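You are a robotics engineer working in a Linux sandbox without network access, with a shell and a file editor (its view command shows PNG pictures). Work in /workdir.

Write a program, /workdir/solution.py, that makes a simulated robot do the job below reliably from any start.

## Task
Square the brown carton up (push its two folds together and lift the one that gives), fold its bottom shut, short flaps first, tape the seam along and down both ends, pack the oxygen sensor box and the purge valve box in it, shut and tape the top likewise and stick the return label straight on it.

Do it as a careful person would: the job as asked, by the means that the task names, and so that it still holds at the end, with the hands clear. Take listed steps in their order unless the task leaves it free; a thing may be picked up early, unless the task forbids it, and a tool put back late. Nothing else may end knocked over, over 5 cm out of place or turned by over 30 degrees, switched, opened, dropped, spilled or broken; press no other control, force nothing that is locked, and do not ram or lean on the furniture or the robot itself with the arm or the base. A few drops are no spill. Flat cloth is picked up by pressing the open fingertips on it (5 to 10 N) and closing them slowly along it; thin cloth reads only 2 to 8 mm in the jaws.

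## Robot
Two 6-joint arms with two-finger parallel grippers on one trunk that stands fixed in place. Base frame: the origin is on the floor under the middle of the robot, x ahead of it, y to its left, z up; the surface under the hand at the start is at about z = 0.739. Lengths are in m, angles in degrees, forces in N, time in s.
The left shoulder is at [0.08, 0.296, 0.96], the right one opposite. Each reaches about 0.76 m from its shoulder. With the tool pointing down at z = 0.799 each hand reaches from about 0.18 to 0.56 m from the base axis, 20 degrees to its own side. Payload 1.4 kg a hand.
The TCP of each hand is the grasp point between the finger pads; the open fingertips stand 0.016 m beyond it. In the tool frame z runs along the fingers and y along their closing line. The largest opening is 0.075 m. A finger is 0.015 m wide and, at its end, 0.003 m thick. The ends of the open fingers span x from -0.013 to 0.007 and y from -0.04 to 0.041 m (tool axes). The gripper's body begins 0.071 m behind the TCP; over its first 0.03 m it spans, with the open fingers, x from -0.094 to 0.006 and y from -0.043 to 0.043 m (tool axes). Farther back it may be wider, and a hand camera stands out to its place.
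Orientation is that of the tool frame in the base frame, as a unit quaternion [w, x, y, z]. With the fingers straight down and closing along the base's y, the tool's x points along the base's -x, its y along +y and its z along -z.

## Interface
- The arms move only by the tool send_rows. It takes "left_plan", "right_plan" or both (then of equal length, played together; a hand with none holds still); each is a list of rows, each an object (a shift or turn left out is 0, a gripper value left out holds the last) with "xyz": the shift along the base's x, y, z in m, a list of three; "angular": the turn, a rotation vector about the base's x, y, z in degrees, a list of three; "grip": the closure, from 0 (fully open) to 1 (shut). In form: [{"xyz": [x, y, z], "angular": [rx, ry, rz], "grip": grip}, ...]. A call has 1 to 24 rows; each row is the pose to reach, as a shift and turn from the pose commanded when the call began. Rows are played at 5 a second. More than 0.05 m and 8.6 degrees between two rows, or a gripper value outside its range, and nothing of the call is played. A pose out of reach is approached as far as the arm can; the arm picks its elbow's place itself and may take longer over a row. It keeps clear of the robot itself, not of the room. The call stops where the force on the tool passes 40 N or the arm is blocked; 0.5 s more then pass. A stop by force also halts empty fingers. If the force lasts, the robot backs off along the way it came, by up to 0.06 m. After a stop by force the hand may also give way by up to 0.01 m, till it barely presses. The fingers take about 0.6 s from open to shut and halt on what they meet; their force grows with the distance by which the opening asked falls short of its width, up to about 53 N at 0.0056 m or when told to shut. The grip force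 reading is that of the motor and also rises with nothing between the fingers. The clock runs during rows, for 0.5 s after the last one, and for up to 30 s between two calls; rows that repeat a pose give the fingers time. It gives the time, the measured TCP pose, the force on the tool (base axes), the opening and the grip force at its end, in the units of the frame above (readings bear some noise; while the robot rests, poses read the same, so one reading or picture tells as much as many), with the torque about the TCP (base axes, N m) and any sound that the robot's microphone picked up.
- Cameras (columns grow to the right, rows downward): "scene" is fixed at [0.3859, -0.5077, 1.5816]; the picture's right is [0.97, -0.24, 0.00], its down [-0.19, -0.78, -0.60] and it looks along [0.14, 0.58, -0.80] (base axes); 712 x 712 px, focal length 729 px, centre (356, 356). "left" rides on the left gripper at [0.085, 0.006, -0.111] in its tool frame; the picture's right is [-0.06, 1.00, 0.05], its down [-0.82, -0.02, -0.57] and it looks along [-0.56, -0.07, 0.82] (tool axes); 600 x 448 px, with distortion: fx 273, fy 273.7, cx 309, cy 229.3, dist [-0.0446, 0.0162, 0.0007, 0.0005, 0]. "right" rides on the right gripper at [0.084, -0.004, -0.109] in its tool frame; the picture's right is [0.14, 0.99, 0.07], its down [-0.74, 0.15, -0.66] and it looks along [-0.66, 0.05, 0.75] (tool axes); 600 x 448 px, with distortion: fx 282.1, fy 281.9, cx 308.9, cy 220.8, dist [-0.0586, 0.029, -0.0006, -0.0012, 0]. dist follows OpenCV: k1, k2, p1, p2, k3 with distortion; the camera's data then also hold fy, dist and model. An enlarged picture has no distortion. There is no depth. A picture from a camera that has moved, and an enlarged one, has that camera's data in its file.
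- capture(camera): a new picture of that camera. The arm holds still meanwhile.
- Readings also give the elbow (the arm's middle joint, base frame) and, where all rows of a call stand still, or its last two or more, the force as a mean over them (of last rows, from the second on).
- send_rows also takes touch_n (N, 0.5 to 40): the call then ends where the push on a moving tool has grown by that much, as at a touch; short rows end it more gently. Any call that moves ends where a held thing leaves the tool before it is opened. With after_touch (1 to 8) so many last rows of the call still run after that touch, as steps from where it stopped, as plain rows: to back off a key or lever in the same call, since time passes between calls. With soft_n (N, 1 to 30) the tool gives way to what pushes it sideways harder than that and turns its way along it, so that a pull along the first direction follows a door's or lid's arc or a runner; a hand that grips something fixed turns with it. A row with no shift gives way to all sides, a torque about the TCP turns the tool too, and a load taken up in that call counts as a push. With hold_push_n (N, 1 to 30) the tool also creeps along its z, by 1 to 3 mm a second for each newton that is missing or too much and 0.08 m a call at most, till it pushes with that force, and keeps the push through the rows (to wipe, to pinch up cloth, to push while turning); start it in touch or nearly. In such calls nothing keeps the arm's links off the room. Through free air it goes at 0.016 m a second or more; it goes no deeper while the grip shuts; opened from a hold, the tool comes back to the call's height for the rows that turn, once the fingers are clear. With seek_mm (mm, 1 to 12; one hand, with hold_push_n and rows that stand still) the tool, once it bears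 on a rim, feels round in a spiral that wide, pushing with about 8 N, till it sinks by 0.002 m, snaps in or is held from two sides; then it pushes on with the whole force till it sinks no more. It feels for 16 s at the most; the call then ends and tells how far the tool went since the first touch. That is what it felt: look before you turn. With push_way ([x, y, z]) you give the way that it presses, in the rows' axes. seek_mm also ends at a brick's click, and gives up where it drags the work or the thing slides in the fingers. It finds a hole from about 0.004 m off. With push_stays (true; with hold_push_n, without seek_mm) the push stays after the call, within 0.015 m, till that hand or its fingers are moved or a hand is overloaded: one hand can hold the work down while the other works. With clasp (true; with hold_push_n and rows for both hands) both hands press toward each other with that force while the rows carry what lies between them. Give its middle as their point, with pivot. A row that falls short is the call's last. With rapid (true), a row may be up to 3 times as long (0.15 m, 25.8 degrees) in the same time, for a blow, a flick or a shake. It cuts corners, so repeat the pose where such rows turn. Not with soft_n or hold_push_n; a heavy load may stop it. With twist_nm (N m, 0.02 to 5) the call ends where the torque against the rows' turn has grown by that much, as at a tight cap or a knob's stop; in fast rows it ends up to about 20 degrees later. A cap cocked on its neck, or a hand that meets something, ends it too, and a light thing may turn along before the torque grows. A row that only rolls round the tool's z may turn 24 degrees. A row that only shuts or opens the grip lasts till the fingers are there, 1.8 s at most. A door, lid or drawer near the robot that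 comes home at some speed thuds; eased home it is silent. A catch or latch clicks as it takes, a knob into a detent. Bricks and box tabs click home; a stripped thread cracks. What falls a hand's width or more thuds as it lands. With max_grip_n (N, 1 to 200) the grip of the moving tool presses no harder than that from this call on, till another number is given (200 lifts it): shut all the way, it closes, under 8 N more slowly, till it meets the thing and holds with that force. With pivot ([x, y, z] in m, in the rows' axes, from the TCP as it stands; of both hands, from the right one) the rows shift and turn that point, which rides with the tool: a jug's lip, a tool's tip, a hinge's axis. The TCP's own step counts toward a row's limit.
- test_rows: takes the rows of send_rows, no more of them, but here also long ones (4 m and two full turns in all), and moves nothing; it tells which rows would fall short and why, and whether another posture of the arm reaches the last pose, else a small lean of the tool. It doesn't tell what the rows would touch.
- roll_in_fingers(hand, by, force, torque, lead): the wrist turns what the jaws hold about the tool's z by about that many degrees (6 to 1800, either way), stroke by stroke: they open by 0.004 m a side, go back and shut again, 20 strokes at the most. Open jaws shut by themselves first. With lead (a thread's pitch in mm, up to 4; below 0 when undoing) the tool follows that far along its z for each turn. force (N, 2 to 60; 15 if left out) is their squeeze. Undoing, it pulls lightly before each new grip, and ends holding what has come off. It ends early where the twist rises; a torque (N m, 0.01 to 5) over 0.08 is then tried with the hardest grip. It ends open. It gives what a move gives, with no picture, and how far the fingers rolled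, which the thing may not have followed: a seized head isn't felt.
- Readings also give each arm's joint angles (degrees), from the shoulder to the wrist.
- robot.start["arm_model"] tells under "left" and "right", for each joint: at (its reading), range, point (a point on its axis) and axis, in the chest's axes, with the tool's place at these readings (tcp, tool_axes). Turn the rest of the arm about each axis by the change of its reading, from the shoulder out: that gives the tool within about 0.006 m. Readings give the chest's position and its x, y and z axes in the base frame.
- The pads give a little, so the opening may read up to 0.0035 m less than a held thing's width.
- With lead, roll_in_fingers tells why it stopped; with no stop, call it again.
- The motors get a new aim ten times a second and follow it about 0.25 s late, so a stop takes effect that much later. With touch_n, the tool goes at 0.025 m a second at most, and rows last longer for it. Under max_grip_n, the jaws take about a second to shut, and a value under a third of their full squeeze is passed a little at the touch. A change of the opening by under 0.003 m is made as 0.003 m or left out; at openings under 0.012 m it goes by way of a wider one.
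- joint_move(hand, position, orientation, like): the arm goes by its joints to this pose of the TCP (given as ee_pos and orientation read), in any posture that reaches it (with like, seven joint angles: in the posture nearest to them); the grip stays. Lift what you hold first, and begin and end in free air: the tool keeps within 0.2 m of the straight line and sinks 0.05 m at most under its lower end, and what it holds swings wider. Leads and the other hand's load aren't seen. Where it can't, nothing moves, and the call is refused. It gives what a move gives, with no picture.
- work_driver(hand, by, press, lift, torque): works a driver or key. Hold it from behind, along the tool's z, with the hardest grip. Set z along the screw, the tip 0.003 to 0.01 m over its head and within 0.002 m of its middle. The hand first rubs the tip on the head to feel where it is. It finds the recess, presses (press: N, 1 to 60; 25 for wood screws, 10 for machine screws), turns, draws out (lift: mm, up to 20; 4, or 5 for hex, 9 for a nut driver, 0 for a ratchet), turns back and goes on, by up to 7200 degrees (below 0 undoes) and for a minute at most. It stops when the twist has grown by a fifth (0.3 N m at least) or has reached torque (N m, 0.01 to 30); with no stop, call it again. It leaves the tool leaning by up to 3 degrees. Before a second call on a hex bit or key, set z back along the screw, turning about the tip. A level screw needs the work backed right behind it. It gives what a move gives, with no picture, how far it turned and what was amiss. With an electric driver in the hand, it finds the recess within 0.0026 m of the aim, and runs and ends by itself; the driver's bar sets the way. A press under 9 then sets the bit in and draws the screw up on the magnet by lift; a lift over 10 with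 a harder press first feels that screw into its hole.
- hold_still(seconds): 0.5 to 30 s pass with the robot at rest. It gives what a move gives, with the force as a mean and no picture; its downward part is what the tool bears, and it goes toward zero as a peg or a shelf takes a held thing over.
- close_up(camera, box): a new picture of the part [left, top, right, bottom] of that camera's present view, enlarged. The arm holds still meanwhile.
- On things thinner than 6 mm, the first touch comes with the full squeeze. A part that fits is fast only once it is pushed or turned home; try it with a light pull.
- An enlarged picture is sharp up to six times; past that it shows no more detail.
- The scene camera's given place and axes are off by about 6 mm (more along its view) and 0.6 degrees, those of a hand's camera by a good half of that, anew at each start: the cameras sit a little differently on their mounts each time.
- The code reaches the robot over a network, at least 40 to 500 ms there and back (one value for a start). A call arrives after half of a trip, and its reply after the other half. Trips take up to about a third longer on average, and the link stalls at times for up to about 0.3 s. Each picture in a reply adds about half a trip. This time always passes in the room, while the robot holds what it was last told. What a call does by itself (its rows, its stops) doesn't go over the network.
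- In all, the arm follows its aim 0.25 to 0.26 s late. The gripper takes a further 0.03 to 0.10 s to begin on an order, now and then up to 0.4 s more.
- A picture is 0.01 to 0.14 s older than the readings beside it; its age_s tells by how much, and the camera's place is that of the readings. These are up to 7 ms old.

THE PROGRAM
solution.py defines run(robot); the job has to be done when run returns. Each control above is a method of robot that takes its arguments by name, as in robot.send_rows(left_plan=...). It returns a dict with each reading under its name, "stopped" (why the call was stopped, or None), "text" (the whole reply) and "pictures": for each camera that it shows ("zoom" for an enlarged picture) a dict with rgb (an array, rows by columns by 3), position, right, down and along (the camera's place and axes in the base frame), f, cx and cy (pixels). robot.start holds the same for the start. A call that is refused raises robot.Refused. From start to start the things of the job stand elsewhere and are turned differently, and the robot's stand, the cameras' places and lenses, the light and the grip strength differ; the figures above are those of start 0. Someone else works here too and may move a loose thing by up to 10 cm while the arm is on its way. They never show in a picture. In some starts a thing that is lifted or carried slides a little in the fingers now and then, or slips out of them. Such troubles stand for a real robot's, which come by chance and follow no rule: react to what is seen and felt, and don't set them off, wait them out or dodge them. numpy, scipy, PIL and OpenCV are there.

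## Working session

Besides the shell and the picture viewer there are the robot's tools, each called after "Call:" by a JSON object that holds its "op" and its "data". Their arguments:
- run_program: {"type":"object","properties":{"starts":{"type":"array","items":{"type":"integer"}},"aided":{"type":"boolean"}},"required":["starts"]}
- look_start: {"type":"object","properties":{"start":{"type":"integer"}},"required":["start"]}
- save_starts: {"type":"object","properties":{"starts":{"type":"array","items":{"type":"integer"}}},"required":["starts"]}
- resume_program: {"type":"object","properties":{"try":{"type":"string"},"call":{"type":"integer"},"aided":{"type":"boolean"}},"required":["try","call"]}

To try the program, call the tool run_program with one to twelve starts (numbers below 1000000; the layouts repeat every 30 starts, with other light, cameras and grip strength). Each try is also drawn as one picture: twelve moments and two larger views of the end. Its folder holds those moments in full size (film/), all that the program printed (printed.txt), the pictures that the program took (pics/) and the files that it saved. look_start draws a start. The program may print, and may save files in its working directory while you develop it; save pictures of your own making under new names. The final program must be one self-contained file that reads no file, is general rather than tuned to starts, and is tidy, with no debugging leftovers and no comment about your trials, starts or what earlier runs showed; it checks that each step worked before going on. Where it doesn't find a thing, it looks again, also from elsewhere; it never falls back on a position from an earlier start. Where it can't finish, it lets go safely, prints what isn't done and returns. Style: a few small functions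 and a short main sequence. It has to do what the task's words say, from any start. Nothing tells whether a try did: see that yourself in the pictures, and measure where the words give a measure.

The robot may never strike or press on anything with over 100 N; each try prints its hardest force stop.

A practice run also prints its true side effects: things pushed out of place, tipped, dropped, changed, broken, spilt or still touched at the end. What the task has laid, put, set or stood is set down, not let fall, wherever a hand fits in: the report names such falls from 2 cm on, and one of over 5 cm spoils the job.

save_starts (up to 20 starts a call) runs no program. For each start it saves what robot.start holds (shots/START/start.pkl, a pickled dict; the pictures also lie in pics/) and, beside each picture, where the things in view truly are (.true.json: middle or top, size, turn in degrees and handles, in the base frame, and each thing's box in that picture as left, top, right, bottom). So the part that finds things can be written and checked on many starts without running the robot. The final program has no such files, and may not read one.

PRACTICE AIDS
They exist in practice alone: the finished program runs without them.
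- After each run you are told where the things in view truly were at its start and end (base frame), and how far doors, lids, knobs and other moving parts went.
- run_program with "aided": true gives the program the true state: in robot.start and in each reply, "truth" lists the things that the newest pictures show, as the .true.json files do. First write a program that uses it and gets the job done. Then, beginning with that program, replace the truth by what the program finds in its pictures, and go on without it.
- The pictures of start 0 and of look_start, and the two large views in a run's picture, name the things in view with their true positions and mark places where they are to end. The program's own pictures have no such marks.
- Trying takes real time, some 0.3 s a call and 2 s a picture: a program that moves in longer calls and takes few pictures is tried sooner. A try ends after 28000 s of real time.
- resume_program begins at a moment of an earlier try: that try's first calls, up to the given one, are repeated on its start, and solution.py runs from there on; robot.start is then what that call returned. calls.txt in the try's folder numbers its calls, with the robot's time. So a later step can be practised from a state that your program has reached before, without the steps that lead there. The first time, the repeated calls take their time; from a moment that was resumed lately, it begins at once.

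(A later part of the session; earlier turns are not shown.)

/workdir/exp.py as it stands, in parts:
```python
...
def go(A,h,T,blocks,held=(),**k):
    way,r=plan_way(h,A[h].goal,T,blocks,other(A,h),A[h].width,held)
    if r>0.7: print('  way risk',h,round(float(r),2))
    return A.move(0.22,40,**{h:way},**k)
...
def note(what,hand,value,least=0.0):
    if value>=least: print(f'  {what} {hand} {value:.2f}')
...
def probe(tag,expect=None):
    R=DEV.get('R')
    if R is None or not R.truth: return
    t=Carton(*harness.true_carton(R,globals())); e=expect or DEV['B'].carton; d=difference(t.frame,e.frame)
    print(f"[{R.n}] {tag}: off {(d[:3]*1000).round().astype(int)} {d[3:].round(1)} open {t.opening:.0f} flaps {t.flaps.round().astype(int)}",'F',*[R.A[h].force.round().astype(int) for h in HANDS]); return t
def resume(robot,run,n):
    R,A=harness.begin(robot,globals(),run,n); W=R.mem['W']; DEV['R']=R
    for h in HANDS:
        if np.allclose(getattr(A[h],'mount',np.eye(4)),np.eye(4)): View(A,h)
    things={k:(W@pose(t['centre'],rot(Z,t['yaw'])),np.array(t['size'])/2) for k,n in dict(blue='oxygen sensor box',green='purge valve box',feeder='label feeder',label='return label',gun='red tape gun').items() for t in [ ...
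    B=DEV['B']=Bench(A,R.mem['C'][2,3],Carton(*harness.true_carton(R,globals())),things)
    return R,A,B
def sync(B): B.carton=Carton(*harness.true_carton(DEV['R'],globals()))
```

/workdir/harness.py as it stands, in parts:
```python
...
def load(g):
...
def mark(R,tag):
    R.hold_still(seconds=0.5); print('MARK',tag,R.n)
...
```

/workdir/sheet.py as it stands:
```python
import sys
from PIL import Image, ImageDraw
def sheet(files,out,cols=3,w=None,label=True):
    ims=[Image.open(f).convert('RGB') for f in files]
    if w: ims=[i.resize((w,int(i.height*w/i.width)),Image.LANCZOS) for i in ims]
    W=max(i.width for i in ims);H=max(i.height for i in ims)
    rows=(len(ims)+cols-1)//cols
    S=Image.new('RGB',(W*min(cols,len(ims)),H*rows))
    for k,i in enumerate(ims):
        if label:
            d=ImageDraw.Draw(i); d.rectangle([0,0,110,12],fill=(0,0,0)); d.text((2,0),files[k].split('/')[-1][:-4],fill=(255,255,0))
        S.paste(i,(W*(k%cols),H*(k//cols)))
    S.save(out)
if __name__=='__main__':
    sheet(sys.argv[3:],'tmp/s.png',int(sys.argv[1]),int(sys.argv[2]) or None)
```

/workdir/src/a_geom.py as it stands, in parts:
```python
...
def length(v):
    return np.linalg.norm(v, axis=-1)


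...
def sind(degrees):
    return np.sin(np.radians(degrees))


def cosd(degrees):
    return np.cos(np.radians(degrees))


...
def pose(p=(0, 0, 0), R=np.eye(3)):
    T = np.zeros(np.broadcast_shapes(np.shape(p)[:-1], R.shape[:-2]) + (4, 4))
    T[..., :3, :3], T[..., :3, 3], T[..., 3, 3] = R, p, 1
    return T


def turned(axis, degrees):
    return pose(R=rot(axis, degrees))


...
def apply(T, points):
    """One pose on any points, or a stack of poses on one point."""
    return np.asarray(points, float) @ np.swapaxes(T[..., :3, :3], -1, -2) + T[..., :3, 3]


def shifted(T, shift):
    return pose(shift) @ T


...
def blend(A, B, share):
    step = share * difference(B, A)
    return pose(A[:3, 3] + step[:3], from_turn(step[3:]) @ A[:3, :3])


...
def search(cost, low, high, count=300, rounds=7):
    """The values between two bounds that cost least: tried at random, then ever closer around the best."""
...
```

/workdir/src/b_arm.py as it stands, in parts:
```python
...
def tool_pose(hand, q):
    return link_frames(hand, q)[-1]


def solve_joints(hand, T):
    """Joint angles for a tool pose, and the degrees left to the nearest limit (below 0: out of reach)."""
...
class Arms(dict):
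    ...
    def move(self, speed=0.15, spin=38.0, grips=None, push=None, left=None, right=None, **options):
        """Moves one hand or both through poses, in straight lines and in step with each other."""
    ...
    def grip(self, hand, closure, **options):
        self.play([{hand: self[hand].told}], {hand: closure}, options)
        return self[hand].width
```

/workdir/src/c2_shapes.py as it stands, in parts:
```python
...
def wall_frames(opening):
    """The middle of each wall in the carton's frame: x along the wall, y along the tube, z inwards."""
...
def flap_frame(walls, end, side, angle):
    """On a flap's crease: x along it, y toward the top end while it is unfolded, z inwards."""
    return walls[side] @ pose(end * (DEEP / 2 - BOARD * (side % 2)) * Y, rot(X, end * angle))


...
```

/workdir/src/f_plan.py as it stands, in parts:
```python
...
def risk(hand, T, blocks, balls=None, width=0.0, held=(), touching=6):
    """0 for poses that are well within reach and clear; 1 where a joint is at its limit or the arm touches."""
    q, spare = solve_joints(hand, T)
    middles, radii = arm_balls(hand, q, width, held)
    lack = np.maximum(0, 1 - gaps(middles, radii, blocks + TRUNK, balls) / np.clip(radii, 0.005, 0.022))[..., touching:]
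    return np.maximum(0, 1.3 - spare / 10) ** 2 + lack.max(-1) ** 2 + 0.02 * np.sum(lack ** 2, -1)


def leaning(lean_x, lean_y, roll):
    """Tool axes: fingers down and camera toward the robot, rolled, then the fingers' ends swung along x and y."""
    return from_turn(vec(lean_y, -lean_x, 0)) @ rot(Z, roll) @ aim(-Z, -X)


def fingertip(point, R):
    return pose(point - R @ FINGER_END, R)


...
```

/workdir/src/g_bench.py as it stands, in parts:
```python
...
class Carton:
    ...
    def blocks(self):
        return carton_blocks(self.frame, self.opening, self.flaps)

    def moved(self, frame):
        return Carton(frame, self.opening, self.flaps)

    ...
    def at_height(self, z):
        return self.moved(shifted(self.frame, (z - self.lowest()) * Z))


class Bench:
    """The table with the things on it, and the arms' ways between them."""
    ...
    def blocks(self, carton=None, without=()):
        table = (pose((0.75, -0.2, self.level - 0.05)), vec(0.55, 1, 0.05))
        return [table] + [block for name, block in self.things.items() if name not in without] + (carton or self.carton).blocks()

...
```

View /workdir/tmp/s.png

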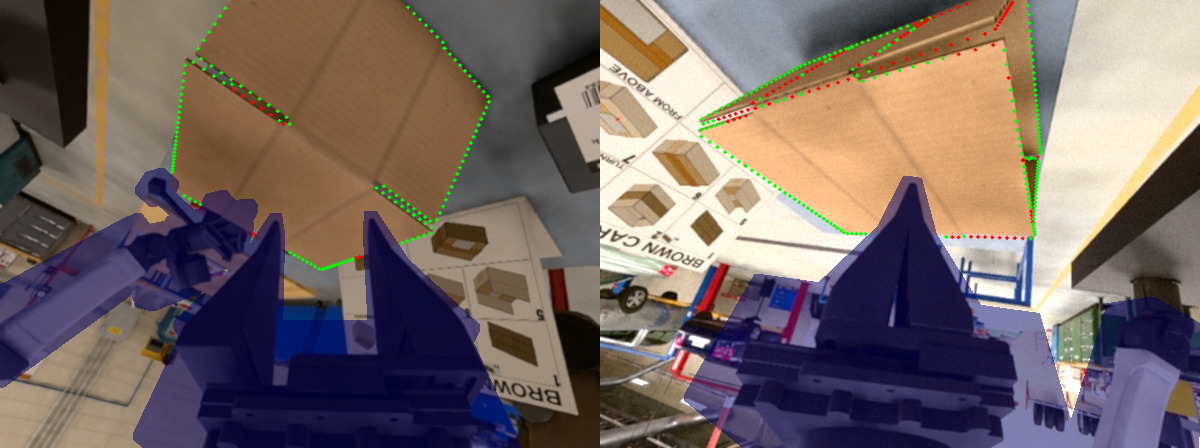

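```bash
cd /workdir && cat > solution.py <<'E'
import sys; sys.path.insert(0,'/workdir')
import harness,dev; harness.load(globals()); exec(open('/workdir/exp.py').read())
def run(robot):
    R,A,B=resume(robot,'019_start0',74)
    A.move(left=shifted(A['left'].goal,(-0.03,0,0.02)),right=shifted(A['right'].goal,(0,0,0.1))); sync(B)
    c=B.carton; F=c.frame
    GL=fingertip(vec(-0.1235,0,0.026),aim((0.87,0.46,-0.18),(-0.44,0.84,-0.32))); RR=aim((0.24,0.71,-0.66),np.cross((0.13,0.65,0.75),(0.24,0.71,-0.66)))
    def P(F,gap=0): return dict(left=shifted(F@GL,-gap*F[:3,0]),right=fingertip(apply(F,(0.1235+gap,0,0.026)),RR))
    for h,T in P(F,0.02).items(): B.go(h,T,0.333 if h=='left' else 1)
    sq={h:SIDE[h]*7*F[:3,0] for h in HANDS}
    A.move(0.05,**P(F)); A.move(push=sq,**P(F))
    for dy,dz,a in ((0,.03,0),(0,.06,15),(0,.08,30),(0,.08,45),(0,.08,60),(0,.08,75),(0,.07,90),(-.04,.07,90),(-.08,.07,90),(-.12,.07,90),(-.19,.07,90),(-.19,.047,90)):
        G=shifted(F,(0,dy,dz))@turned(X,-a); A.move(0.07,28,push=sq,**P(G)); t=probe((dy,a),c.moved(G))
        if length(t.frame[:3,3]-G[:3,3])>0.03: return
    A.move(**P(G)); A.move(**P(G,0.03)); probe('down',c.moved(G)); mark(R,'standing')
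E
```

```text
(no output)
```

Call:
{"op": "resume_program", "data": {"try": "019_start0", "call": 74, "aided": true}}

```text
start 0: the program ran to its end; ended at 160 s after 16 calls; force stops 0; side effects: ship carton right is still touched; ship carton back is still touched; picture: runs/032_start0/film.png
truly, at the start (base frame, m): brown carton middle [0.465, -0.003, 0.741], turned -92.0 degrees; oxygen sensor box middle [0.473, 0.309, 0.757], turned 55.0 degrees; brown carton inside top [0.42, -0.001, 0.827], turned -92.0 degrees; purge valve box middle [0.351, 0.18, 0.76], turned -25.0 degrees; return label middle [0.58, 0.249, 0.814], turned -88.0 degrees; brown carton front bottom flap middle [0.371, 0.001, 0.741], turned to 0.0 degrees (shut 90.0, open 0.0); brown carton left bottom flap middle [0.376, 0.036, 0.748], turned to 0.0 degrees (shut 90.0, open 0.0); brown carton back bottom flap middle [0.364, -0.168, 0.751], turned to 0.0 degrees (shut 90.0, open 0.0); brown carton right bottom flap middle [0.366, -0.204, 0.744], turned to -0.0 degrees (shut 90.0, open 0.0); brown carton left wall middle [0.466, 0.033, 0.748], turned to 2.0 degrees (shut 90.0, open 0.0); brown carton back wall middle [0.458, -0.172, 0.751], turned to 178.0 degrees (shut 90.0, open 0.0); brown carton right wall middle [0.456, -0.208, 0.744], turned to 2.0 degrees (shut 90.0, open 0.0); brown carton left top flap middle [0.556, 0.029, 0.748], turned to 0.0 degrees (shut 90.0, open 0.0); brown carton front top flap middle [0.558, -0.006, 0.741], turned to 0.0 degrees (shut 90.0, open 0.0); brown carton back top flap middle [0.551, -0.176, 0.751], turned to 0.0 degrees (shut 90.0, open 0.0); label feeder middle [0.606, 0.25, 0.776], turned -88.0 degrees
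truly, at the end (base frame, m): brown carton middle [0.468, 0.049, 0.782], turned -90.0 degrees; oxygen sensor box middle [0.473, 0.309, 0.757], turned 55.0 degrees; purge valve box middle [0.357, 0.227, 0.76], turned -2.0 degrees; return label middle [0.58, 0.249, 0.814], turned -88.0 degrees; brown carton right wall middle [0.468, -0.081, 0.908], turned to 58.9 degrees (shut 90.0, open 0.0); brown carton right top flap middle [0.558, -0.081, 0.907], turned to -0.0 degrees (shut 90.0, open 0.0); brown carton right bottom flap middle [0.378, -0.082, 0.907], turned to -1.3 degrees (shut 90.0, open 0.0); brown carton back wall middle [0.468, 0.018, 0.952], turned to 121.1 degrees (shut 90.0, open 0.0); brown carton back top flap middle [0.562, 0.018, 0.953], turned to -0.8 degrees (shut 90.0, open 0.0); brown carton back bottom flap middle [0.374, 0.018, 0.953], turned to -0.8 degrees (shut 90.0, open 0.0); brown carton front top flap middle [0.562, 0.049, 0.782], turned to 0.5 degrees (shut 90.0, open 0.0); brown carton front bottom flap middle [0.374, 0.05, 0.782], turned to 1.1 degrees (shut 90.0, open 0.0); label feeder middle [0.606, 0.25, 0.776], turned -88.0 degrees; red tape gun middle [0.543, -0.431, 0.768], turned 33.0 degrees; leaflet middle [0.837, -0.071, 0.872], turned -88.0 degrees
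truly, parts that move: brown carton front bottom flap turns from 90 (shut) to 0 (open) degrees: 0 at the start, 0 to 1.1 on the way, 1.1 at the end; brown carton left bottom flap turns from 90 (shut) to 0 (open) degrees: 0 at the start, 0 to 1.3 on the way, 1.3 at the end; brown carton back bottom flap turns from 90 (shut) to 0 (open) degrees: 0 at the start, -1.2 to 0 on the way, -0.8 at the end; brown carton right bottom flap turns from 90 (shut) to 0 (open) degrees: -0 at the start, -1.3 to -0 on the way, -1.3 at the end; brown carton left wall turns from 90 (shut) to 0 (open) degrees: 2 at the start, 2 to 2 on the way, 2 at the end; brown carton back wall turns from 90 (shut) to 0 (open) degrees: 178 at the start, 88.2 to 178 on the way, 121.1 at the end; brown carton right wall turns from 90 (shut) to 0 (open) degrees: 2 at the start, 2 to 91.8 on the way, 58.9 at the end; brown carton left top flap turns from 90 (shut) to 0 (open) degrees: 0 at the start, 0 to 0 on the way, 0 at the end
[86] (0, 0): off [-2 -1 -4] [-0.4  1.6  0. ] open 90 flaps [ 1 -1 -1  1  0  0 -1 10] F [ 3  7 -4] [-4 -9 -3]
[88] (0, 15): off [-1 -1 -5] [-0.2  1.   0.5] open 90 flaps [ 1 -1 -1  1  0  0 -1 10] F [ 0  6 -2] [-1 -6 -3]
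[90] (0, 30): off [ -5  10 -41] [-20.7 -28.9  11.9] open 59 flaps [ 1 -1 -1  1  0  0 -1 10] F [-6  0  0] [-2 -2 -1]
```

```bash
cd /workdir && python3 sheet.py 3 500 $(ls runs/028_start0/pics/*_right.png | tail -5 | head -3) $(ls runs/028_start0/pics/*_scene.png | tail -5 | head -3)
```

```text
(no output)
```

View /workdir/tmp/s.png

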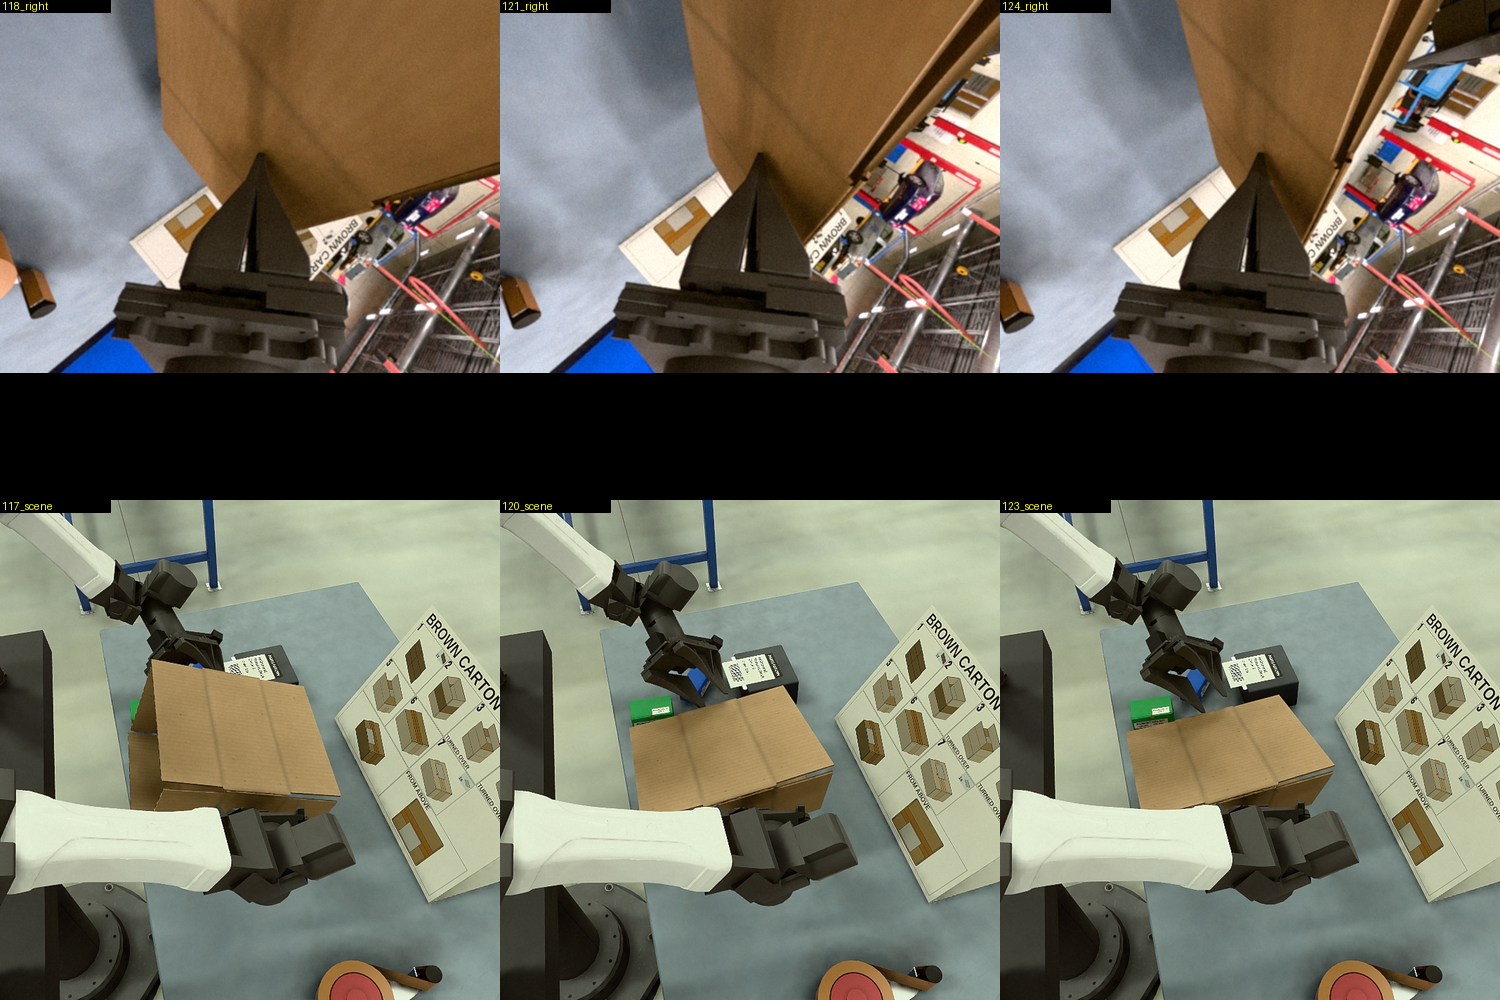

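```bash
cd /workdir && cat > src/h_turn.py <<'E'


# -------------------------------------------------------- turning the carton

CLASP_FORCE = 7.0


def plan_clasp(bench, stages, hand):
    """Poses that keep the fingertips on the middle of an end wall and turn with it."""
    def poses(x, carton):
        return carton.frame @ turned(Y, -90 * SIDE[hand]) @ fingertip((LONG / 2 + BOARD) * Z, leaning(*x.T))

    def cost(x):
        return sum(risk(hand, poses(x, carton), blocks) for carton, blocks in scenes) + (length(x[:, :2]) / 90) ** 2

    scenes = [(carton, bench.blocks(carton)) for carton in stages[::2]]
    x, worst = search(cost, (-50, -50, -180), (50, 50, 180))
    note("clasp %s" % x.round(), hand, worst)
    return [poses(x, carton) for carton in stages]


def carry_carton(bench, goal):
    """Clasps the carton by its end walls, lifts it and sets it down in another frame."""
    arms, carton = bench.arms, bench.carton
    stages = [carton] + [carton.moved(blend(carton.frame, goal, share)).at_height(bench.level + 0.025)
                         for share in np.linspace(0, 1, 7)] + [carton.moved(goal).at_height(bench.level - 0.002)]
    paths = {hand: plan_clasp(bench, stages, hand) for hand in HANDS}

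    def apart(k, gap):
        return {hand: shifted(paths[hand][k], -SIDE[hand] * gap * stages[k].frame[:3, 0]) for hand in HANDS}

    def squeeze(k):
        return {hand: SIDE[hand] * CLASP_FORCE * stages[k].frame[:3, 0] for hand in HANDS}

    for hand, T in apart(0, 0.02).items():
        bench.go(hand, T, 1)
    arms.move(0.05, **apart(0, 0))
    arms.move(push=squeeze(0), **{hand: [path[0]] * 2 for hand, path in paths.items()})
    probe("clasped")
    for k in range(1, len(stages)):
        arms.move(0.07, 28, push=squeeze(k), **apart(k, 0))
        probe("turned", stages[k])
        if length(np.subtract(*(apply(arm.at(), FINGER_END) for arm in arms.values()))) < LONG - 0.008:
            break
    arms.move(**{hand: [path[k]] * 2 for hand, path in paths.items()})
    arms.move(0.06, **apart(k, 0.03))
    bench.carton = stages[k].at_height(bench.level)
    return k
E
cat > solution.py <<'E'
import sys; sys.path.insert(0,'/workdir')
import harness,dev; harness.load(globals()); exec(open('/workdir/exp.py').read())
def run(robot):
    R,A,B=resume(robot,'019_start0',74)
    A.move(left=shifted(A['left'].goal,(-0.03,0,0.02)),right=shifted(A['right'].goal,(0,0,0.1))); sync(B)
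    goal=pose((0.44,-0.15,0.9),rot(Z,-85)@rot(X,-90))
    carry_carton(B,goal); probe('down')
    mark(R,'standing')
E
```

```text
(no output)
```

Call:
{"op": "resume_program", "data": {"try": "019_start0", "call": 74, "aided": true}}

```text
start 0: the program ran to its end; ended at 167 s after 18 calls; force stops 0; side effects: none; picture: runs/033_start0/film.png
truly, at the start (base frame, m): brown carton middle [0.465, -0.003, 0.741], turned -92.0 degrees; oxygen sensor box middle [0.473, 0.309, 0.757], turned 55.0 degrees; brown carton inside top [0.42, -0.001, 0.827], turned -92.0 degrees; purge valve box middle [0.351, 0.18, 0.76], turned -25.0 degrees; return label middle [0.58, 0.249, 0.814], turned -88.0 degrees; brown carton front bottom flap middle [0.371, 0.001, 0.741], turned to 0.0 degrees (shut 90.0, open 0.0); brown carton left bottom flap middle [0.376, 0.036, 0.748], turned to 0.0 degrees (shut 90.0, open 0.0); brown carton back bottom flap middle [0.364, -0.168, 0.751], turned to 0.0 degrees (shut 90.0, open 0.0); brown carton right bottom flap middle [0.366, -0.204, 0.744], turned to -0.0 degrees (shut 90.0, open 0.0); brown carton left wall middle [0.466, 0.033, 0.748], turned to 2.0 degrees (shut 90.0, open 0.0); brown carton back wall middle [0.458, -0.172, 0.751], turned to 178.0 degrees (shut 90.0, open 0.0); brown carton right wall middle [0.456, -0.208, 0.744], turned to 2.0 degrees (shut 90.0, open 0.0); brown carton left top flap middle [0.556, 0.029, 0.748], turned to 0.0 degrees (shut 90.0, open 0.0); brown carton front top flap middle [0.558, -0.006, 0.741], turned to 0.0 degrees (shut 90.0, open 0.0); brown carton back top flap middle [0.551, -0.176, 0.751], turned to 0.0 degrees (shut 90.0, open 0.0); label feeder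 middle [0.606, 0.25, 0.776], turned -88.0 degrees
truly, at the end (base frame, m): brown carton middle [0.475, 0.069, 0.741], turned -98.0 degrees; oxygen sensor box middle [0.473, 0.309, 0.757], turned 55.0 degrees; purge valve box middle [0.357, 0.232, 0.76], turned -1.0 degrees; return label middle [0.58, 0.249, 0.814], turned -88.0 degrees; brown carton right wall middle [0.455, -0.085, 0.82], turned to 67.1 degrees (shut 90.0, open 0.0); brown carton right bottom flap middle [0.366, -0.074, 0.82], turned to -1.3 degrees (shut 90.0, open 0.0); brown carton right top flap middle [0.544, -0.097, 0.82], turned to -0.0 degrees (shut 90.0, open 0.0); brown carton back wall middle [0.467, 0.003, 0.901], turned to 112.9 degrees (shut 90.0, open 0.0); label feeder middle [0.606, 0.25, 0.776], turned -88.0 degrees; brown carton back bottom flap middle [0.374, 0.016, 0.902], turned to -1.1 degrees (shut 90.0, open 0.0); brown carton back top flap middle [0.56, -0.009, 0.902], turned to -1.1 degrees (shut 90.0, open 0.0); brown carton front bottom flap middle [0.382, 0.081, 0.741], turned to 0.7 degrees (shut 90.0, open 0.0); brown carton front top flap middle [0.568, 0.056, 0.741], turned to 0.0 degrees (shut 90.0, open 0.0); red tape gun middle [0.543, -0.431, 0.768], turned 33.0 degrees; leaflet middle [0.837, -0.071, 0.872], turned -88.0 degrees
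truly, parts that move: brown carton front bottom flap turns from 90 (shut) to 0 (open) degrees: 0 at the start, 0 to 0.7 on the way, 0.7 at the end; brown carton left bottom flap turns from 90 (shut) to 0 (open) degrees: 0 at the start, 0 to 0 on the way, 0 at the end; brown carton back bottom flap turns from 90 (shut) to 0 (open) degrees: 0 at the start, -1.2 to 0 on the way, -1.1 at the end; brown carton right bottom flap turns from 90 (shut) to 0 (open) degrees: -0 at the start, -1.3 to -0 on the way, -1.3 at the end; brown carton left wall turns from 90 (shut) to 0 (open) degrees: 2 at the start, 2 to 2 on the way, 2 at the end; brown carton back wall turns from 90 (shut) to 0 (open) degrees: 178 at the start, 88.2 to 178 on the way, 112.9 at the end; brown carton right wall turns from 90 (shut) to 0 (open) degrees: 2 at the start, 2 to 91.8 on the way, 67.1 at the end; brown carton left top flap turns from 90 (shut) to 0 (open) degrees: 0 at the start, 0 to 0 on the way, 0 at the end
  clasp [-20.  15.  47.] left 0.08
  clasp [ 11.  50. 129.] right 7.04
[86] clasped: off [1 1 0] [ 0.1  0.  -0.7] open 89 flaps [ 1 -1 -1  1  0  0 -1 10] F [ 1  7 -1] [-3 -8  0]
[88] turned: off [ -4   8 -15] [-9.   1.2 -1.3] open 54 flaps [ 1 -1 -1  1  0  0 -1 10] F [ 0  3 -2] [ 1 -4 -5]
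[91] down: off [-2 12 -7] [ 0.1  0.1 -0.7] open 67 flaps [ 1 -1 -1  1  0  0 -1 10] F [-3 -2  1] [ 3  1 -2]
MARK standing 92
```

```bash
cd /workdir && cat >> src/h_turn.py <<'E'


def turn_stages(bench, goal):
    carton = bench.carton
    return [carton] + [carton.moved(blend(carton.frame, goal, share)).at_height(bench.level + 0.025)
                       for share in np.linspace(0, 1, 7)] + [carton.moved(goal).at_height(bench.level)]


def plan_pinch(bench, stages, hand):
    """Poses that hold the back wall's bottom flap by its edge."""
    def poses(x, carton):
        flap = carton.frame @ flap_frame(wall_frames(carton.opening), BOTTOM, BACK, carton.flaps[BACK])
        return flap @ fingertip(vec(x[..., 0], 0.026 - FLAP, 0), rot(Z, x[..., 1]) @ aim(Y, X) @ rot(Z, 180 * (x[..., 2] > 0)))

    def cost(x):
        return sum(risk(hand, poses(x, carton), blocks, None, 0.04) for carton, blocks in scenes) \
            + (x[:, 0] / 0.08) ** 2 + (x[:, 1] / 150) ** 2

    scenes = [(carton, bench.blocks(carton)) for carton in stages[::2]]
    x, worst = search(cost, (-0.05, -70, -1), (0.05, 70, 1))
    note("pinch %s" % x.round(3), hand, worst)
    return worst, hand, [poses(x, carton) for carton in stages]


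def stand_on_top(bench, goal):
    arms, stages = bench.arms, turn_stages(bench, goal)
    _, hand, path = min(plan_pinch(bench, stages, hand) for hand in HANDS)
    bench.go(hand, shifted(path[0], -0.05 * stages[0].frame[:3, 1]), 0.45)
    arms.move(0.08, **{hand: path[0]})
    print(arms.grip(hand, 1))
    for k in range(1, 9):
        arms.move(0.08, 30, **{hand: path[k]})
        probe("turned", stages[k])
    arms.grip(hand, 0.45)
    arms.move(**{hand: shifted(path[-1], 0.05 * Z)})
    bench.carton = stages[-1]
E
sed -i 's/carry_carton(B,goal)/stand_on_top(B,goal)/; s/(0,0,0.1)/(0,-0.1,0.15)/' solution.py
```

```text
(no output)
```

Call:
{"op": "resume_program", "data": {"try": "019_start0", "call": 74, "aided": true}}

```text
start 0: the program ran to its end; ended at 175 s after 29 calls; force stops 0; side effects: none; picture: runs/034_start0/film.png
truly, at the start (base frame, m): brown carton middle [0.465, -0.003, 0.741], turned -92.0 degrees; oxygen sensor box middle [0.473, 0.309, 0.757], turned 55.0 degrees; brown carton inside top [0.42, -0.001, 0.827], turned -92.0 degrees; purge valve box middle [0.351, 0.18, 0.76], turned -25.0 degrees; return label middle [0.58, 0.249, 0.814], turned -88.0 degrees; brown carton front bottom flap middle [0.371, 0.001, 0.741], turned to 0.0 degrees (shut 90.0, open 0.0); brown carton left bottom flap middle [0.376, 0.036, 0.748], turned to 0.0 degrees (shut 90.0, open 0.0); brown carton back bottom flap middle [0.364, -0.168, 0.751], turned to 0.0 degrees (shut 90.0, open 0.0); brown carton right bottom flap middle [0.366, -0.204, 0.744], turned to -0.0 degrees (shut 90.0, open 0.0); brown carton left wall middle [0.466, 0.033, 0.748], turned to 2.0 degrees (shut 90.0, open 0.0); brown carton back wall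 middle [0.458, -0.172, 0.751], turned to 178.0 degrees (shut 90.0, open 0.0); brown carton right wall middle [0.456, -0.208, 0.744], turned to 2.0 degrees (shut 90.0, open 0.0); brown carton left top flap middle [0.556, 0.029, 0.748], turned to 0.0 degrees (shut 90.0, open 0.0); brown carton front top flap middle [0.558, -0.006, 0.741], turned to 0.0 degrees (shut 90.0, open 0.0); brown carton back top flap middle [0.551, -0.176, 0.751], turned to 0.0 degrees (shut 90.0, open 0.0); label feeder middle [0.606, 0.25, 0.776], turned -88.0 degrees
truly, at the end (base frame, m): brown carton middle [0.472, 0.021, 0.741], turned -97.0 degrees; oxygen sensor box middle [0.473, 0.309, 0.757], turned 55.0 degrees; purge valve box middle [0.357, 0.227, 0.76], turned -2.0 degrees; return label middle [0.58, 0.249, 0.814], turned -88.0 degrees; brown carton front bottom flap middle [0.379, 0.032, 0.741], turned to 0.7 degrees (shut 90.0, open 0.0); brown carton right bottom flap middle [0.369, -0.088, 0.828], turned to -1.3 degrees (shut 90.0, open 0.0); brown carton back bottom flap middle [0.38, 0.038, 0.915], turned to -1.2 degrees (shut 90.0, open 0.0); brown carton back wall middle [0.473, 0.027, 0.914], turned to 88.2 degrees (shut 90.0, open 0.0); brown carton back top flap middle [0.566, 0.015, 0.915], turned to -1.2 degrees (shut 90.0, open 0.0); brown carton right wall middle [0.458, -0.097, 0.828], turned to 91.8 degrees (shut 90.0, open 0.0); brown carton right top flap middle [0.547, -0.108, 0.828], turned to -0.0 degrees (shut 90.0, open 0.0); brown carton front top flap middle [0.565, 0.01, 0.741], turned to 0.1 degrees (shut 90.0, open 0.0); leaflet middle [0.837, -0.071, 0.872], turned -88.0 degrees; red tape gun middle [0.543, -0.431, 0.768], turned 33.0 degrees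; label feeder middle [0.606, 0.25, 0.776], turned -88.0 degrees
truly, parts that move: brown carton front bottom flap turns from 90 (shut) to 0 (open) degrees: 0 at the start, 0 to 0.7 on the way, 0.7 at the end; brown carton left bottom flap turns from 90 (shut) to 0 (open) degrees: 0 at the start, 0 to 0 on the way, 0 at the end; brown carton back bottom flap turns from 90 (shut) to 0 (open) degrees: 0 at the start, -1.2 to 0 on the way, -1.2 at the end; brown carton right bottom flap turns from 90 (shut) to 0 (open) degrees: -0 at the start, -1.3 to -0 on the way, -1.3 at the end; brown carton left wall turns from 90 (shut) to 0 (open) degrees: 2 at the start, 2 to 2 on the way, 2 at the end; brown carton back wall turns from 90 (shut) to 0 (open) degrees: 178 at the start, 88.2 to 178 on the way, 88.2 at the end; brown carton right wall turns from 90 (shut) to 0 (open) degrees: 2 at the start, 2 to 91.8 on the way, 91.8 at the end; brown carton left top flap turns from 90 (shut) to 0 (open) degrees: 0 at the start, 0 to 0 on the way, 0 at the end
  clamp right 0mm 11deg [-28.  57.  50. 107. -47. -38.]
  pinch [-0.013 67.076 -0.273] left 19.08
  pinch [  0.05  -21.544  -0.919] right 16.79
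  way right 8.72
  clamp right 1mm 13deg [-26.  61.  37. 113. -44. -41.]
[81] right hand out of reach, approached as far as the arm can row 24 (row 24: the arm would meet the other arm; short by 0.005 m and 1.0 degrees)
[82] right hand out of reach, approached as far as the arm can row 2 (row 2: the arm would meet the other arm; short by 0.014 m and 1.0 degrees)
0.0
[84] right hand out of reach, approached as far as the arm can row 1 (row 1: the arm would meet the other arm; short by 0.012 m and 1.0 degrees)
[85] turned: off [  0   0 -25] [0. 0. 0.] open 92 flaps [ 1 -1 -1  1  0  0 -1 10] F [ 1  0 -2] [1 3 2]
[86] right hand out of reach, approached as far as the arm can row 1 (row 1: the arm would meet the other arm; short by 0.015 m and 2.0 degrees)
[87] turned: off [  5  30 -60] [ -0.1 -15.   -1.4] open 92 flaps [ 1 -1 -1  1  0  0 -1 10] F [ 1  0 -1] [2 2 2]
[88] right hand out of reach, approached as far as the arm can row 1 (row 1: the arm would meet the other arm; short by 0.013 m and 4.0 degrees)
[89] turned: off [  9  61 -86] [ -0.3 -30.   -2.8] open 92 flaps [ 1 -1 -1  1  0  0 -1 10] F [ 0  0 -1] [2 2 2]
[91] turned: off [  14   91 -100] [ -0.4 -45.   -4.2] open 92 flaps [ 1 -1 -1  1  0  0 -1 10] F [ 0  1 -2] [-2  0  0]
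[93] turned: off [  19  122 -103] [ -0.5 -60.1  -5.6] open 92 flaps [ 1 -1 -1  1  0  0 -1 10] F [ 0  0 -1] [0 1 0]
[95] turned: off [ 23 152 -94] [ -0.6 -75.1  -6.9] open 92 flaps [ 1 -1 -1  1  0  0 -1 10] F [-1  0 -1] [-6 -2 -4]
[97] turned: off [ 28 182 -74] [ -0.8 -90.1  -8.3] open 92 flaps [ 1 -1 -1  1  0  0 -1 10] F [ 1 -1 -1] [3 1 1]
[99] turned: off [ 28 182 -49] [ -0.8 -90.1  -8.3] open 92 flaps [ 1 -1 -1  1  0  0 -1 10] F [1 0 0] [-6  0 -2]
[102] down: off [ 28 182 -49] [ -0.8 -90.1  -8.3] open 92 flaps [ 1 -1 -1  1  0  0 -1 10] F [ 1  0 -1] [6 2 3]
MARK standing 103
```

```bash
cd /workdir && cat > off.py <<'E'
import sys,types; sys.path.insert(0,'/workdir')
import harness,dev; harness.load(globals()); exec(open('/workdir/exp.py').read())
def note(*a): pass
def fake(carton,things={}):
    arms={h:types.SimpleNamespace(hand=h,goal=tool_pose(h,vec(40*SIDE[h],-20,100,60,0,0)),width=0.0,held=()) for h in HANDS}
    return Bench(arms,0.74,carton.at_height(0.74),dict(things))
def lying(x,y,a,t=0,flaps=np.zeros(8),opening=90): return Carton(pose((x,y,0.9),rot(Z,a)@rot(X,t)),opening,flaps).at_height(0.74)
E
cat > tmp/m1.py <<'E'
exec(open('/workdir/off.py').read())
for a in (-110,-90,-70):
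  print('heading',a)
  for x in (0.52,0.46,0.40):
    row=[]
    for y in (0,-0.1,-0.2,-0.3):
        B=fake(lying(x,y,a)); st=turn_stages(B,lying(0.43,min(y,-0.12),-85,-90).frame)
        row.append('/'.join('%5.1f'%plan_pinch(B,st,h)[0] for h in HANDS))
    print(x,*row,sep='   ')
E
time python3 tmp/m1.py
```

```text
heading -110
0.52     5.7/  5.4     3.1/  9.1     2.9/ 15.7    13.6/ 13.5
0.46    12.1/ 13.3     6.4/ 17.9     4.2/ 25.5    12.6/ 18.3
0.4    22.8/ 17.7    13.8/ 22.2     6.7/ 28.7    12.0/ 15.0
heading -90
0.52     7.8/  8.9     2.9/ 15.3     2.9/ 27.1    13.9/ 24.3
0.46    18.0/ 18.8     7.1/ 29.5     5.0/ 39.7    12.7/ 38.0
0.4    33.4/ 22.4    17.6/ 38.9    14.0/ 34.0    17.2/ 29.4
heading -70
0.52     4.4/  7.4     1.4/  8.9     2.8/ 17.6    15.6/ 20.5
0.46    14.0/ 13.9     7.6/ 17.3     8.9/ 26.6    17.4/ 26.3
0.4    19.3/ 25.8    13.2/ 10.9    13.8/ 22.1    22.9/ 22.4
real	0m7.731s
user	0m7.694s
sys	0m0.188s
```

```bash
cd /workdir && cat > solution.py <<'E'
import sys; sys.path.insert(0,'/workdir')
import harness,dev; harness.load(globals()); exec(open('/workdir/exp.py').read())
def run(robot):
    R,A,B=resume(robot,'019_start0',74)
    A.move(left=shifted(A['left'].goal,(-0.03,0,0.02)),right=shifted(A['right'].goal,(0,0,0.1))); sync(B)
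    c=B.carton; F=c.frame
    GL=fingertip(vec(-0.1235,0,0.026),aim((cosd(30),sind(30),0),(-0.5,0.86,0))); RR=aim((0.5,0.8,-0.35),(-0.3,0,-1))
    def P(F,gap=0): return dict(left=shifted(F@GL,-gap*F[:3,0]),right=fingertip(apply(F,(0.1235+gap,0,0.026)),RR))
    print([solve_joints(h,T)[0].round() for h,T in P(F).items()])
    for h,T in P(F,0.02).items(): B.go(h,T,0.0 if h=='left' else 1)
    sq={h:SIDE[h]*7*F[:3,0] for h in HANDS}
    A.move(0.05,**P(F)); A.move(push=sq,**P(F))
    for dy,dz,a in ((0,.03,0),(-.1,.03,0),(-.19,.03,0),(-.19,.06,15),(-.19,.08,30),(-.19,.08,45),(-.19,.08,60),(-.19,.08,75),(-.19,.07,90),(-.19,.047,90)):
        G=shifted(F,(0,dy,dz))@turned(X,-a); A.move(0.07,28,push=sq,**P(G)); t=probe((dy,a),c.moved(G))
        if length(t.frame[:3,3]-G[:3,3])>0.03: return
    A.move(**P(G)); A.move(**P(G,0.03)); probe('down',c.moved(G)); mark(R,'standing')
E
```

```text
(no output)
```

Call:
{"op": "resume_program", "data": {"try": "019_start0", "call": 74, "aided": true}}

```text
start 0: the program ran to its end; ended at 172 s after 20 calls; force stops 0; side effects: none; picture: runs/035_start0/film.png
truly, at the start (base frame, m): brown carton middle [0.465, -0.003, 0.741], turned -92.0 degrees; oxygen sensor box middle [0.473, 0.309, 0.757], turned 55.0 degrees; brown carton inside top [0.42, -0.001, 0.827], turned -92.0 degrees; purge valve box middle [0.351, 0.18, 0.76], turned -25.0 degrees; return label middle [0.58, 0.249, 0.814], turned -88.0 degrees; brown carton front bottom flap middle [0.371, 0.001, 0.741], turned to 0.0 degrees (shut 90.0, open 0.0); brown carton left bottom flap middle [0.376, 0.036, 0.748], turned to 0.0 degrees (shut 90.0, open 0.0); brown carton back bottom flap middle [0.364, -0.168, 0.751], turned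 to 0.0 degrees (shut 90.0, open 0.0); brown carton right bottom flap middle [0.366, -0.204, 0.744], turned to -0.0 degrees (shut 90.0, open 0.0); brown carton left wall middle [0.466, 0.033, 0.748], turned to 2.0 degrees (shut 90.0, open 0.0); brown carton back wall middle [0.458, -0.172, 0.751], turned to 178.0 degrees (shut 90.0, open 0.0); brown carton right wall middle [0.456, -0.208, 0.744], turned to 2.0 degrees (shut 90.0, open 0.0); brown carton left top flap middle [0.556, 0.029, 0.748], turned to 0.0 degrees (shut 90.0, open 0.0); brown carton front top flap middle [0.558, -0.006, 0.741], turned to 0.0 degrees (shut 90.0, open 0.0); brown carton back top flap middle [0.551, -0.176, 0.751], turned to 0.0 degrees (shut 90.0, open 0.0); label feeder middle [0.606, 0.25, 0.776], turned -88.0 degrees
truly, at the end (base frame, m): brown carton middle [0.411, -0.218, 0.741], turned -92.0 degrees; oxygen sensor box middle [0.473, 0.309, 0.757], turned 55.0 degrees; purge valve box middle [0.357, 0.227, 0.76], turned -2.0 degrees; return label middle [0.58, 0.249, 0.814], turned -88.0 degrees; brown carton back wall middle [0.409, -0.257, 0.91], turned to 103.4 degrees (shut 90.0, open 0.0); brown carton back top flap middle [0.503, -0.26, 0.91], turned to -0.6 degrees (shut 90.0, open 0.0); brown carton back bottom flap middle [0.315, -0.253, 0.91], turned to -0.6 degrees (shut 90.0, open 0.0); brown carton left top flap middle [0.504, -0.121, 0.825], turned to 2.8 degrees (shut 90.0, open 0.0); brown carton left wall middle [0.415, -0.115, 0.826], turned to 76.6 degrees (shut 90.0, open 0.0); brown carton right wall middle [0.405, -0.359, 0.825], turned to 76.6 degrees (shut 90.0, open 0.0); brown carton right top flap middle [0.495, -0.361, 0.825], turned to 1.3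 degrees (shut 90.0, open 0.0); brown carton right bottom flap middle [0.315, -0.356, 0.825], turned to -1.1 degrees (shut 90.0, open 0.0); brown carton left bottom flap middle [0.325, -0.113, 0.826], turned to 1.0 degrees (shut 90.0, open 0.0); brown carton front top flap middle [0.504, -0.221, 0.741], turned to 0.9 degrees (shut 90.0, open 0.0); red tape gun middle [0.543, -0.431, 0.768], turned 32.0 degrees; brown carton front bottom flap middle [0.317, -0.214, 0.741], turned to 0.4 degrees (shut 90.0, open 0.0)
truly, parts that move: brown carton front bottom flap turns from 90 (shut) to 0 (open) degrees: 0 at the start, 0 to 0.7 on the way, 0.4 at the end; brown carton left bottom flap turns from 90 (shut) to 0 (open) degrees: 0 at the start, 0 to 1.3 on the way, 1 at the end; brown carton back bottom flap turns from 90 (shut) to 0 (open) degrees: 0 at the start, -1.2 to 0 on the way, -0.6 at the end; brown carton right bottom flap turns from 90 (shut) to 0 (open) degrees: -0 at the start, -1.5 to -0 on the way, -1.1 at the end; brown carton left wall turns from 90 (shut) to 0 (open) degrees: 2 at the start, 2 to 76.6 on the way, 76.6 at the end; brown carton back wall turns from 90 (shut) to 0 (open) degrees: 178 at the start, 88.2 to 178 on the way, 103.4 at the end; brown carton right wall turns from 90 (shut) to 0 (open) degrees: 2 at the start, 2 to 91.8 on the way, 76.6 at the end; brown carton left top flap turns from 90 (shut) to 0 (open) degrees: 0 at the start, 0 to 2.8 on the way, 2.8 at the end
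[array([   1.,   58.,  139., -107.,   66.,   90.]), array([ 13.,  24., 137., -43., -42.,  -5.])]
  way left 2.04
[86] (0, 0): off [-2  0 -1] [0.7 0.  2.9] open 88 flaps [ 1 -1 -1  1  0  0 -1 10] F [ 0  8 -2] [-1 -8 -3]
[88] (-0.1, 0): off [-3 -1 -3] [0.8 0.6 2.8] open 87 flaps [ 1 -1 -1  1  0  0 -1 10] F [1 8 2] [-1 -5 -3]
[90] (-0.19, 0): off [-3 -1 -3] [-0.4  0.6  2.5] open 87 flaps [ 1 -1 -1  1  0  0 -1 10] F [-2  9  1] [-3 -2  0]
[92] (-0.19, 15): off [-3  0 -2] [ 0.6 -0.8  1.6] open 90 flaps [ 1 -1 -1  1  0  0 -1 10] F [-2  7 -1] [-1 -6 -2]
[94] (-0.19, 30): off [-58 -72 -82] [ -1.7 -29.9   4.5] open 77 flaps [ 0 -1 -1  1  1  1 -1  3] F [-1  0 -1] [ 2 -2 -1]
```

```bash
cd /workdir && cat > solution.py <<'E'
import sys; sys.path.insert(0,'/workdir')
import harness,dev; harness.load(globals()); exec(open('/workdir/exp.py').read())
def run(robot):
    R,A,B=resume(robot,'035_start0',94)
    A.move(**{h:shifted(A[h].goal,(0,0.03*SIDE[h],0.06)) for h in HANDS})
    for sign in (1,-1):
        sync(B); c=B.carton; F=c.frame
        GL=fingertip(vec(-0.1235,0,0.0),aim((cosd(30),sind(30),0),(-0.5,0.86,0))); RR=aim((0.35,0.72,-0.6),(-0.3,0,-1))
        def P(F,gap=0): return dict(left=shifted(F@GL,-gap*F[:3,0]),right=fingertip(apply(F,(0.1235+gap,0,0.0)),RR))
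        print([solve_joints(h,T)[0].round() for h,T in P(F).items()])
        for h,T in P(F,0.03).items(): B.go(h,T,0.0 if h=='left' else 1)
        sq={h:SIDE[h]*7*F[:3,0] for h in HANDS}
        A.move(0.05,**P(F)); A.move(push=sq,**P(F))
        for dy,dz,a in ((0,.02,0),(.1,.02,0),(.1,.04,15),(.1,.055,24),(.1,.065,35),(.1,.08,45),(.1,.08,60),(.1,.08,75),(.1,.06,90),(.1,.047,90)):
            G=shifted(F,(0.3*dy,dy,dz))@turned(X,-a*sign); A.move(0.07,28,push=sq,**P(G)); t=probe((dy,a),c.moved(G))
            if length(t.frame[:3,3]-G[:3,3])>0.03: break
        A.move(**P(G)); A.move(**P(G,0.03)); probe('down',c.moved(G))
        if a==90: mark(R,'standing'); return
E
```

```text
(no output)
```

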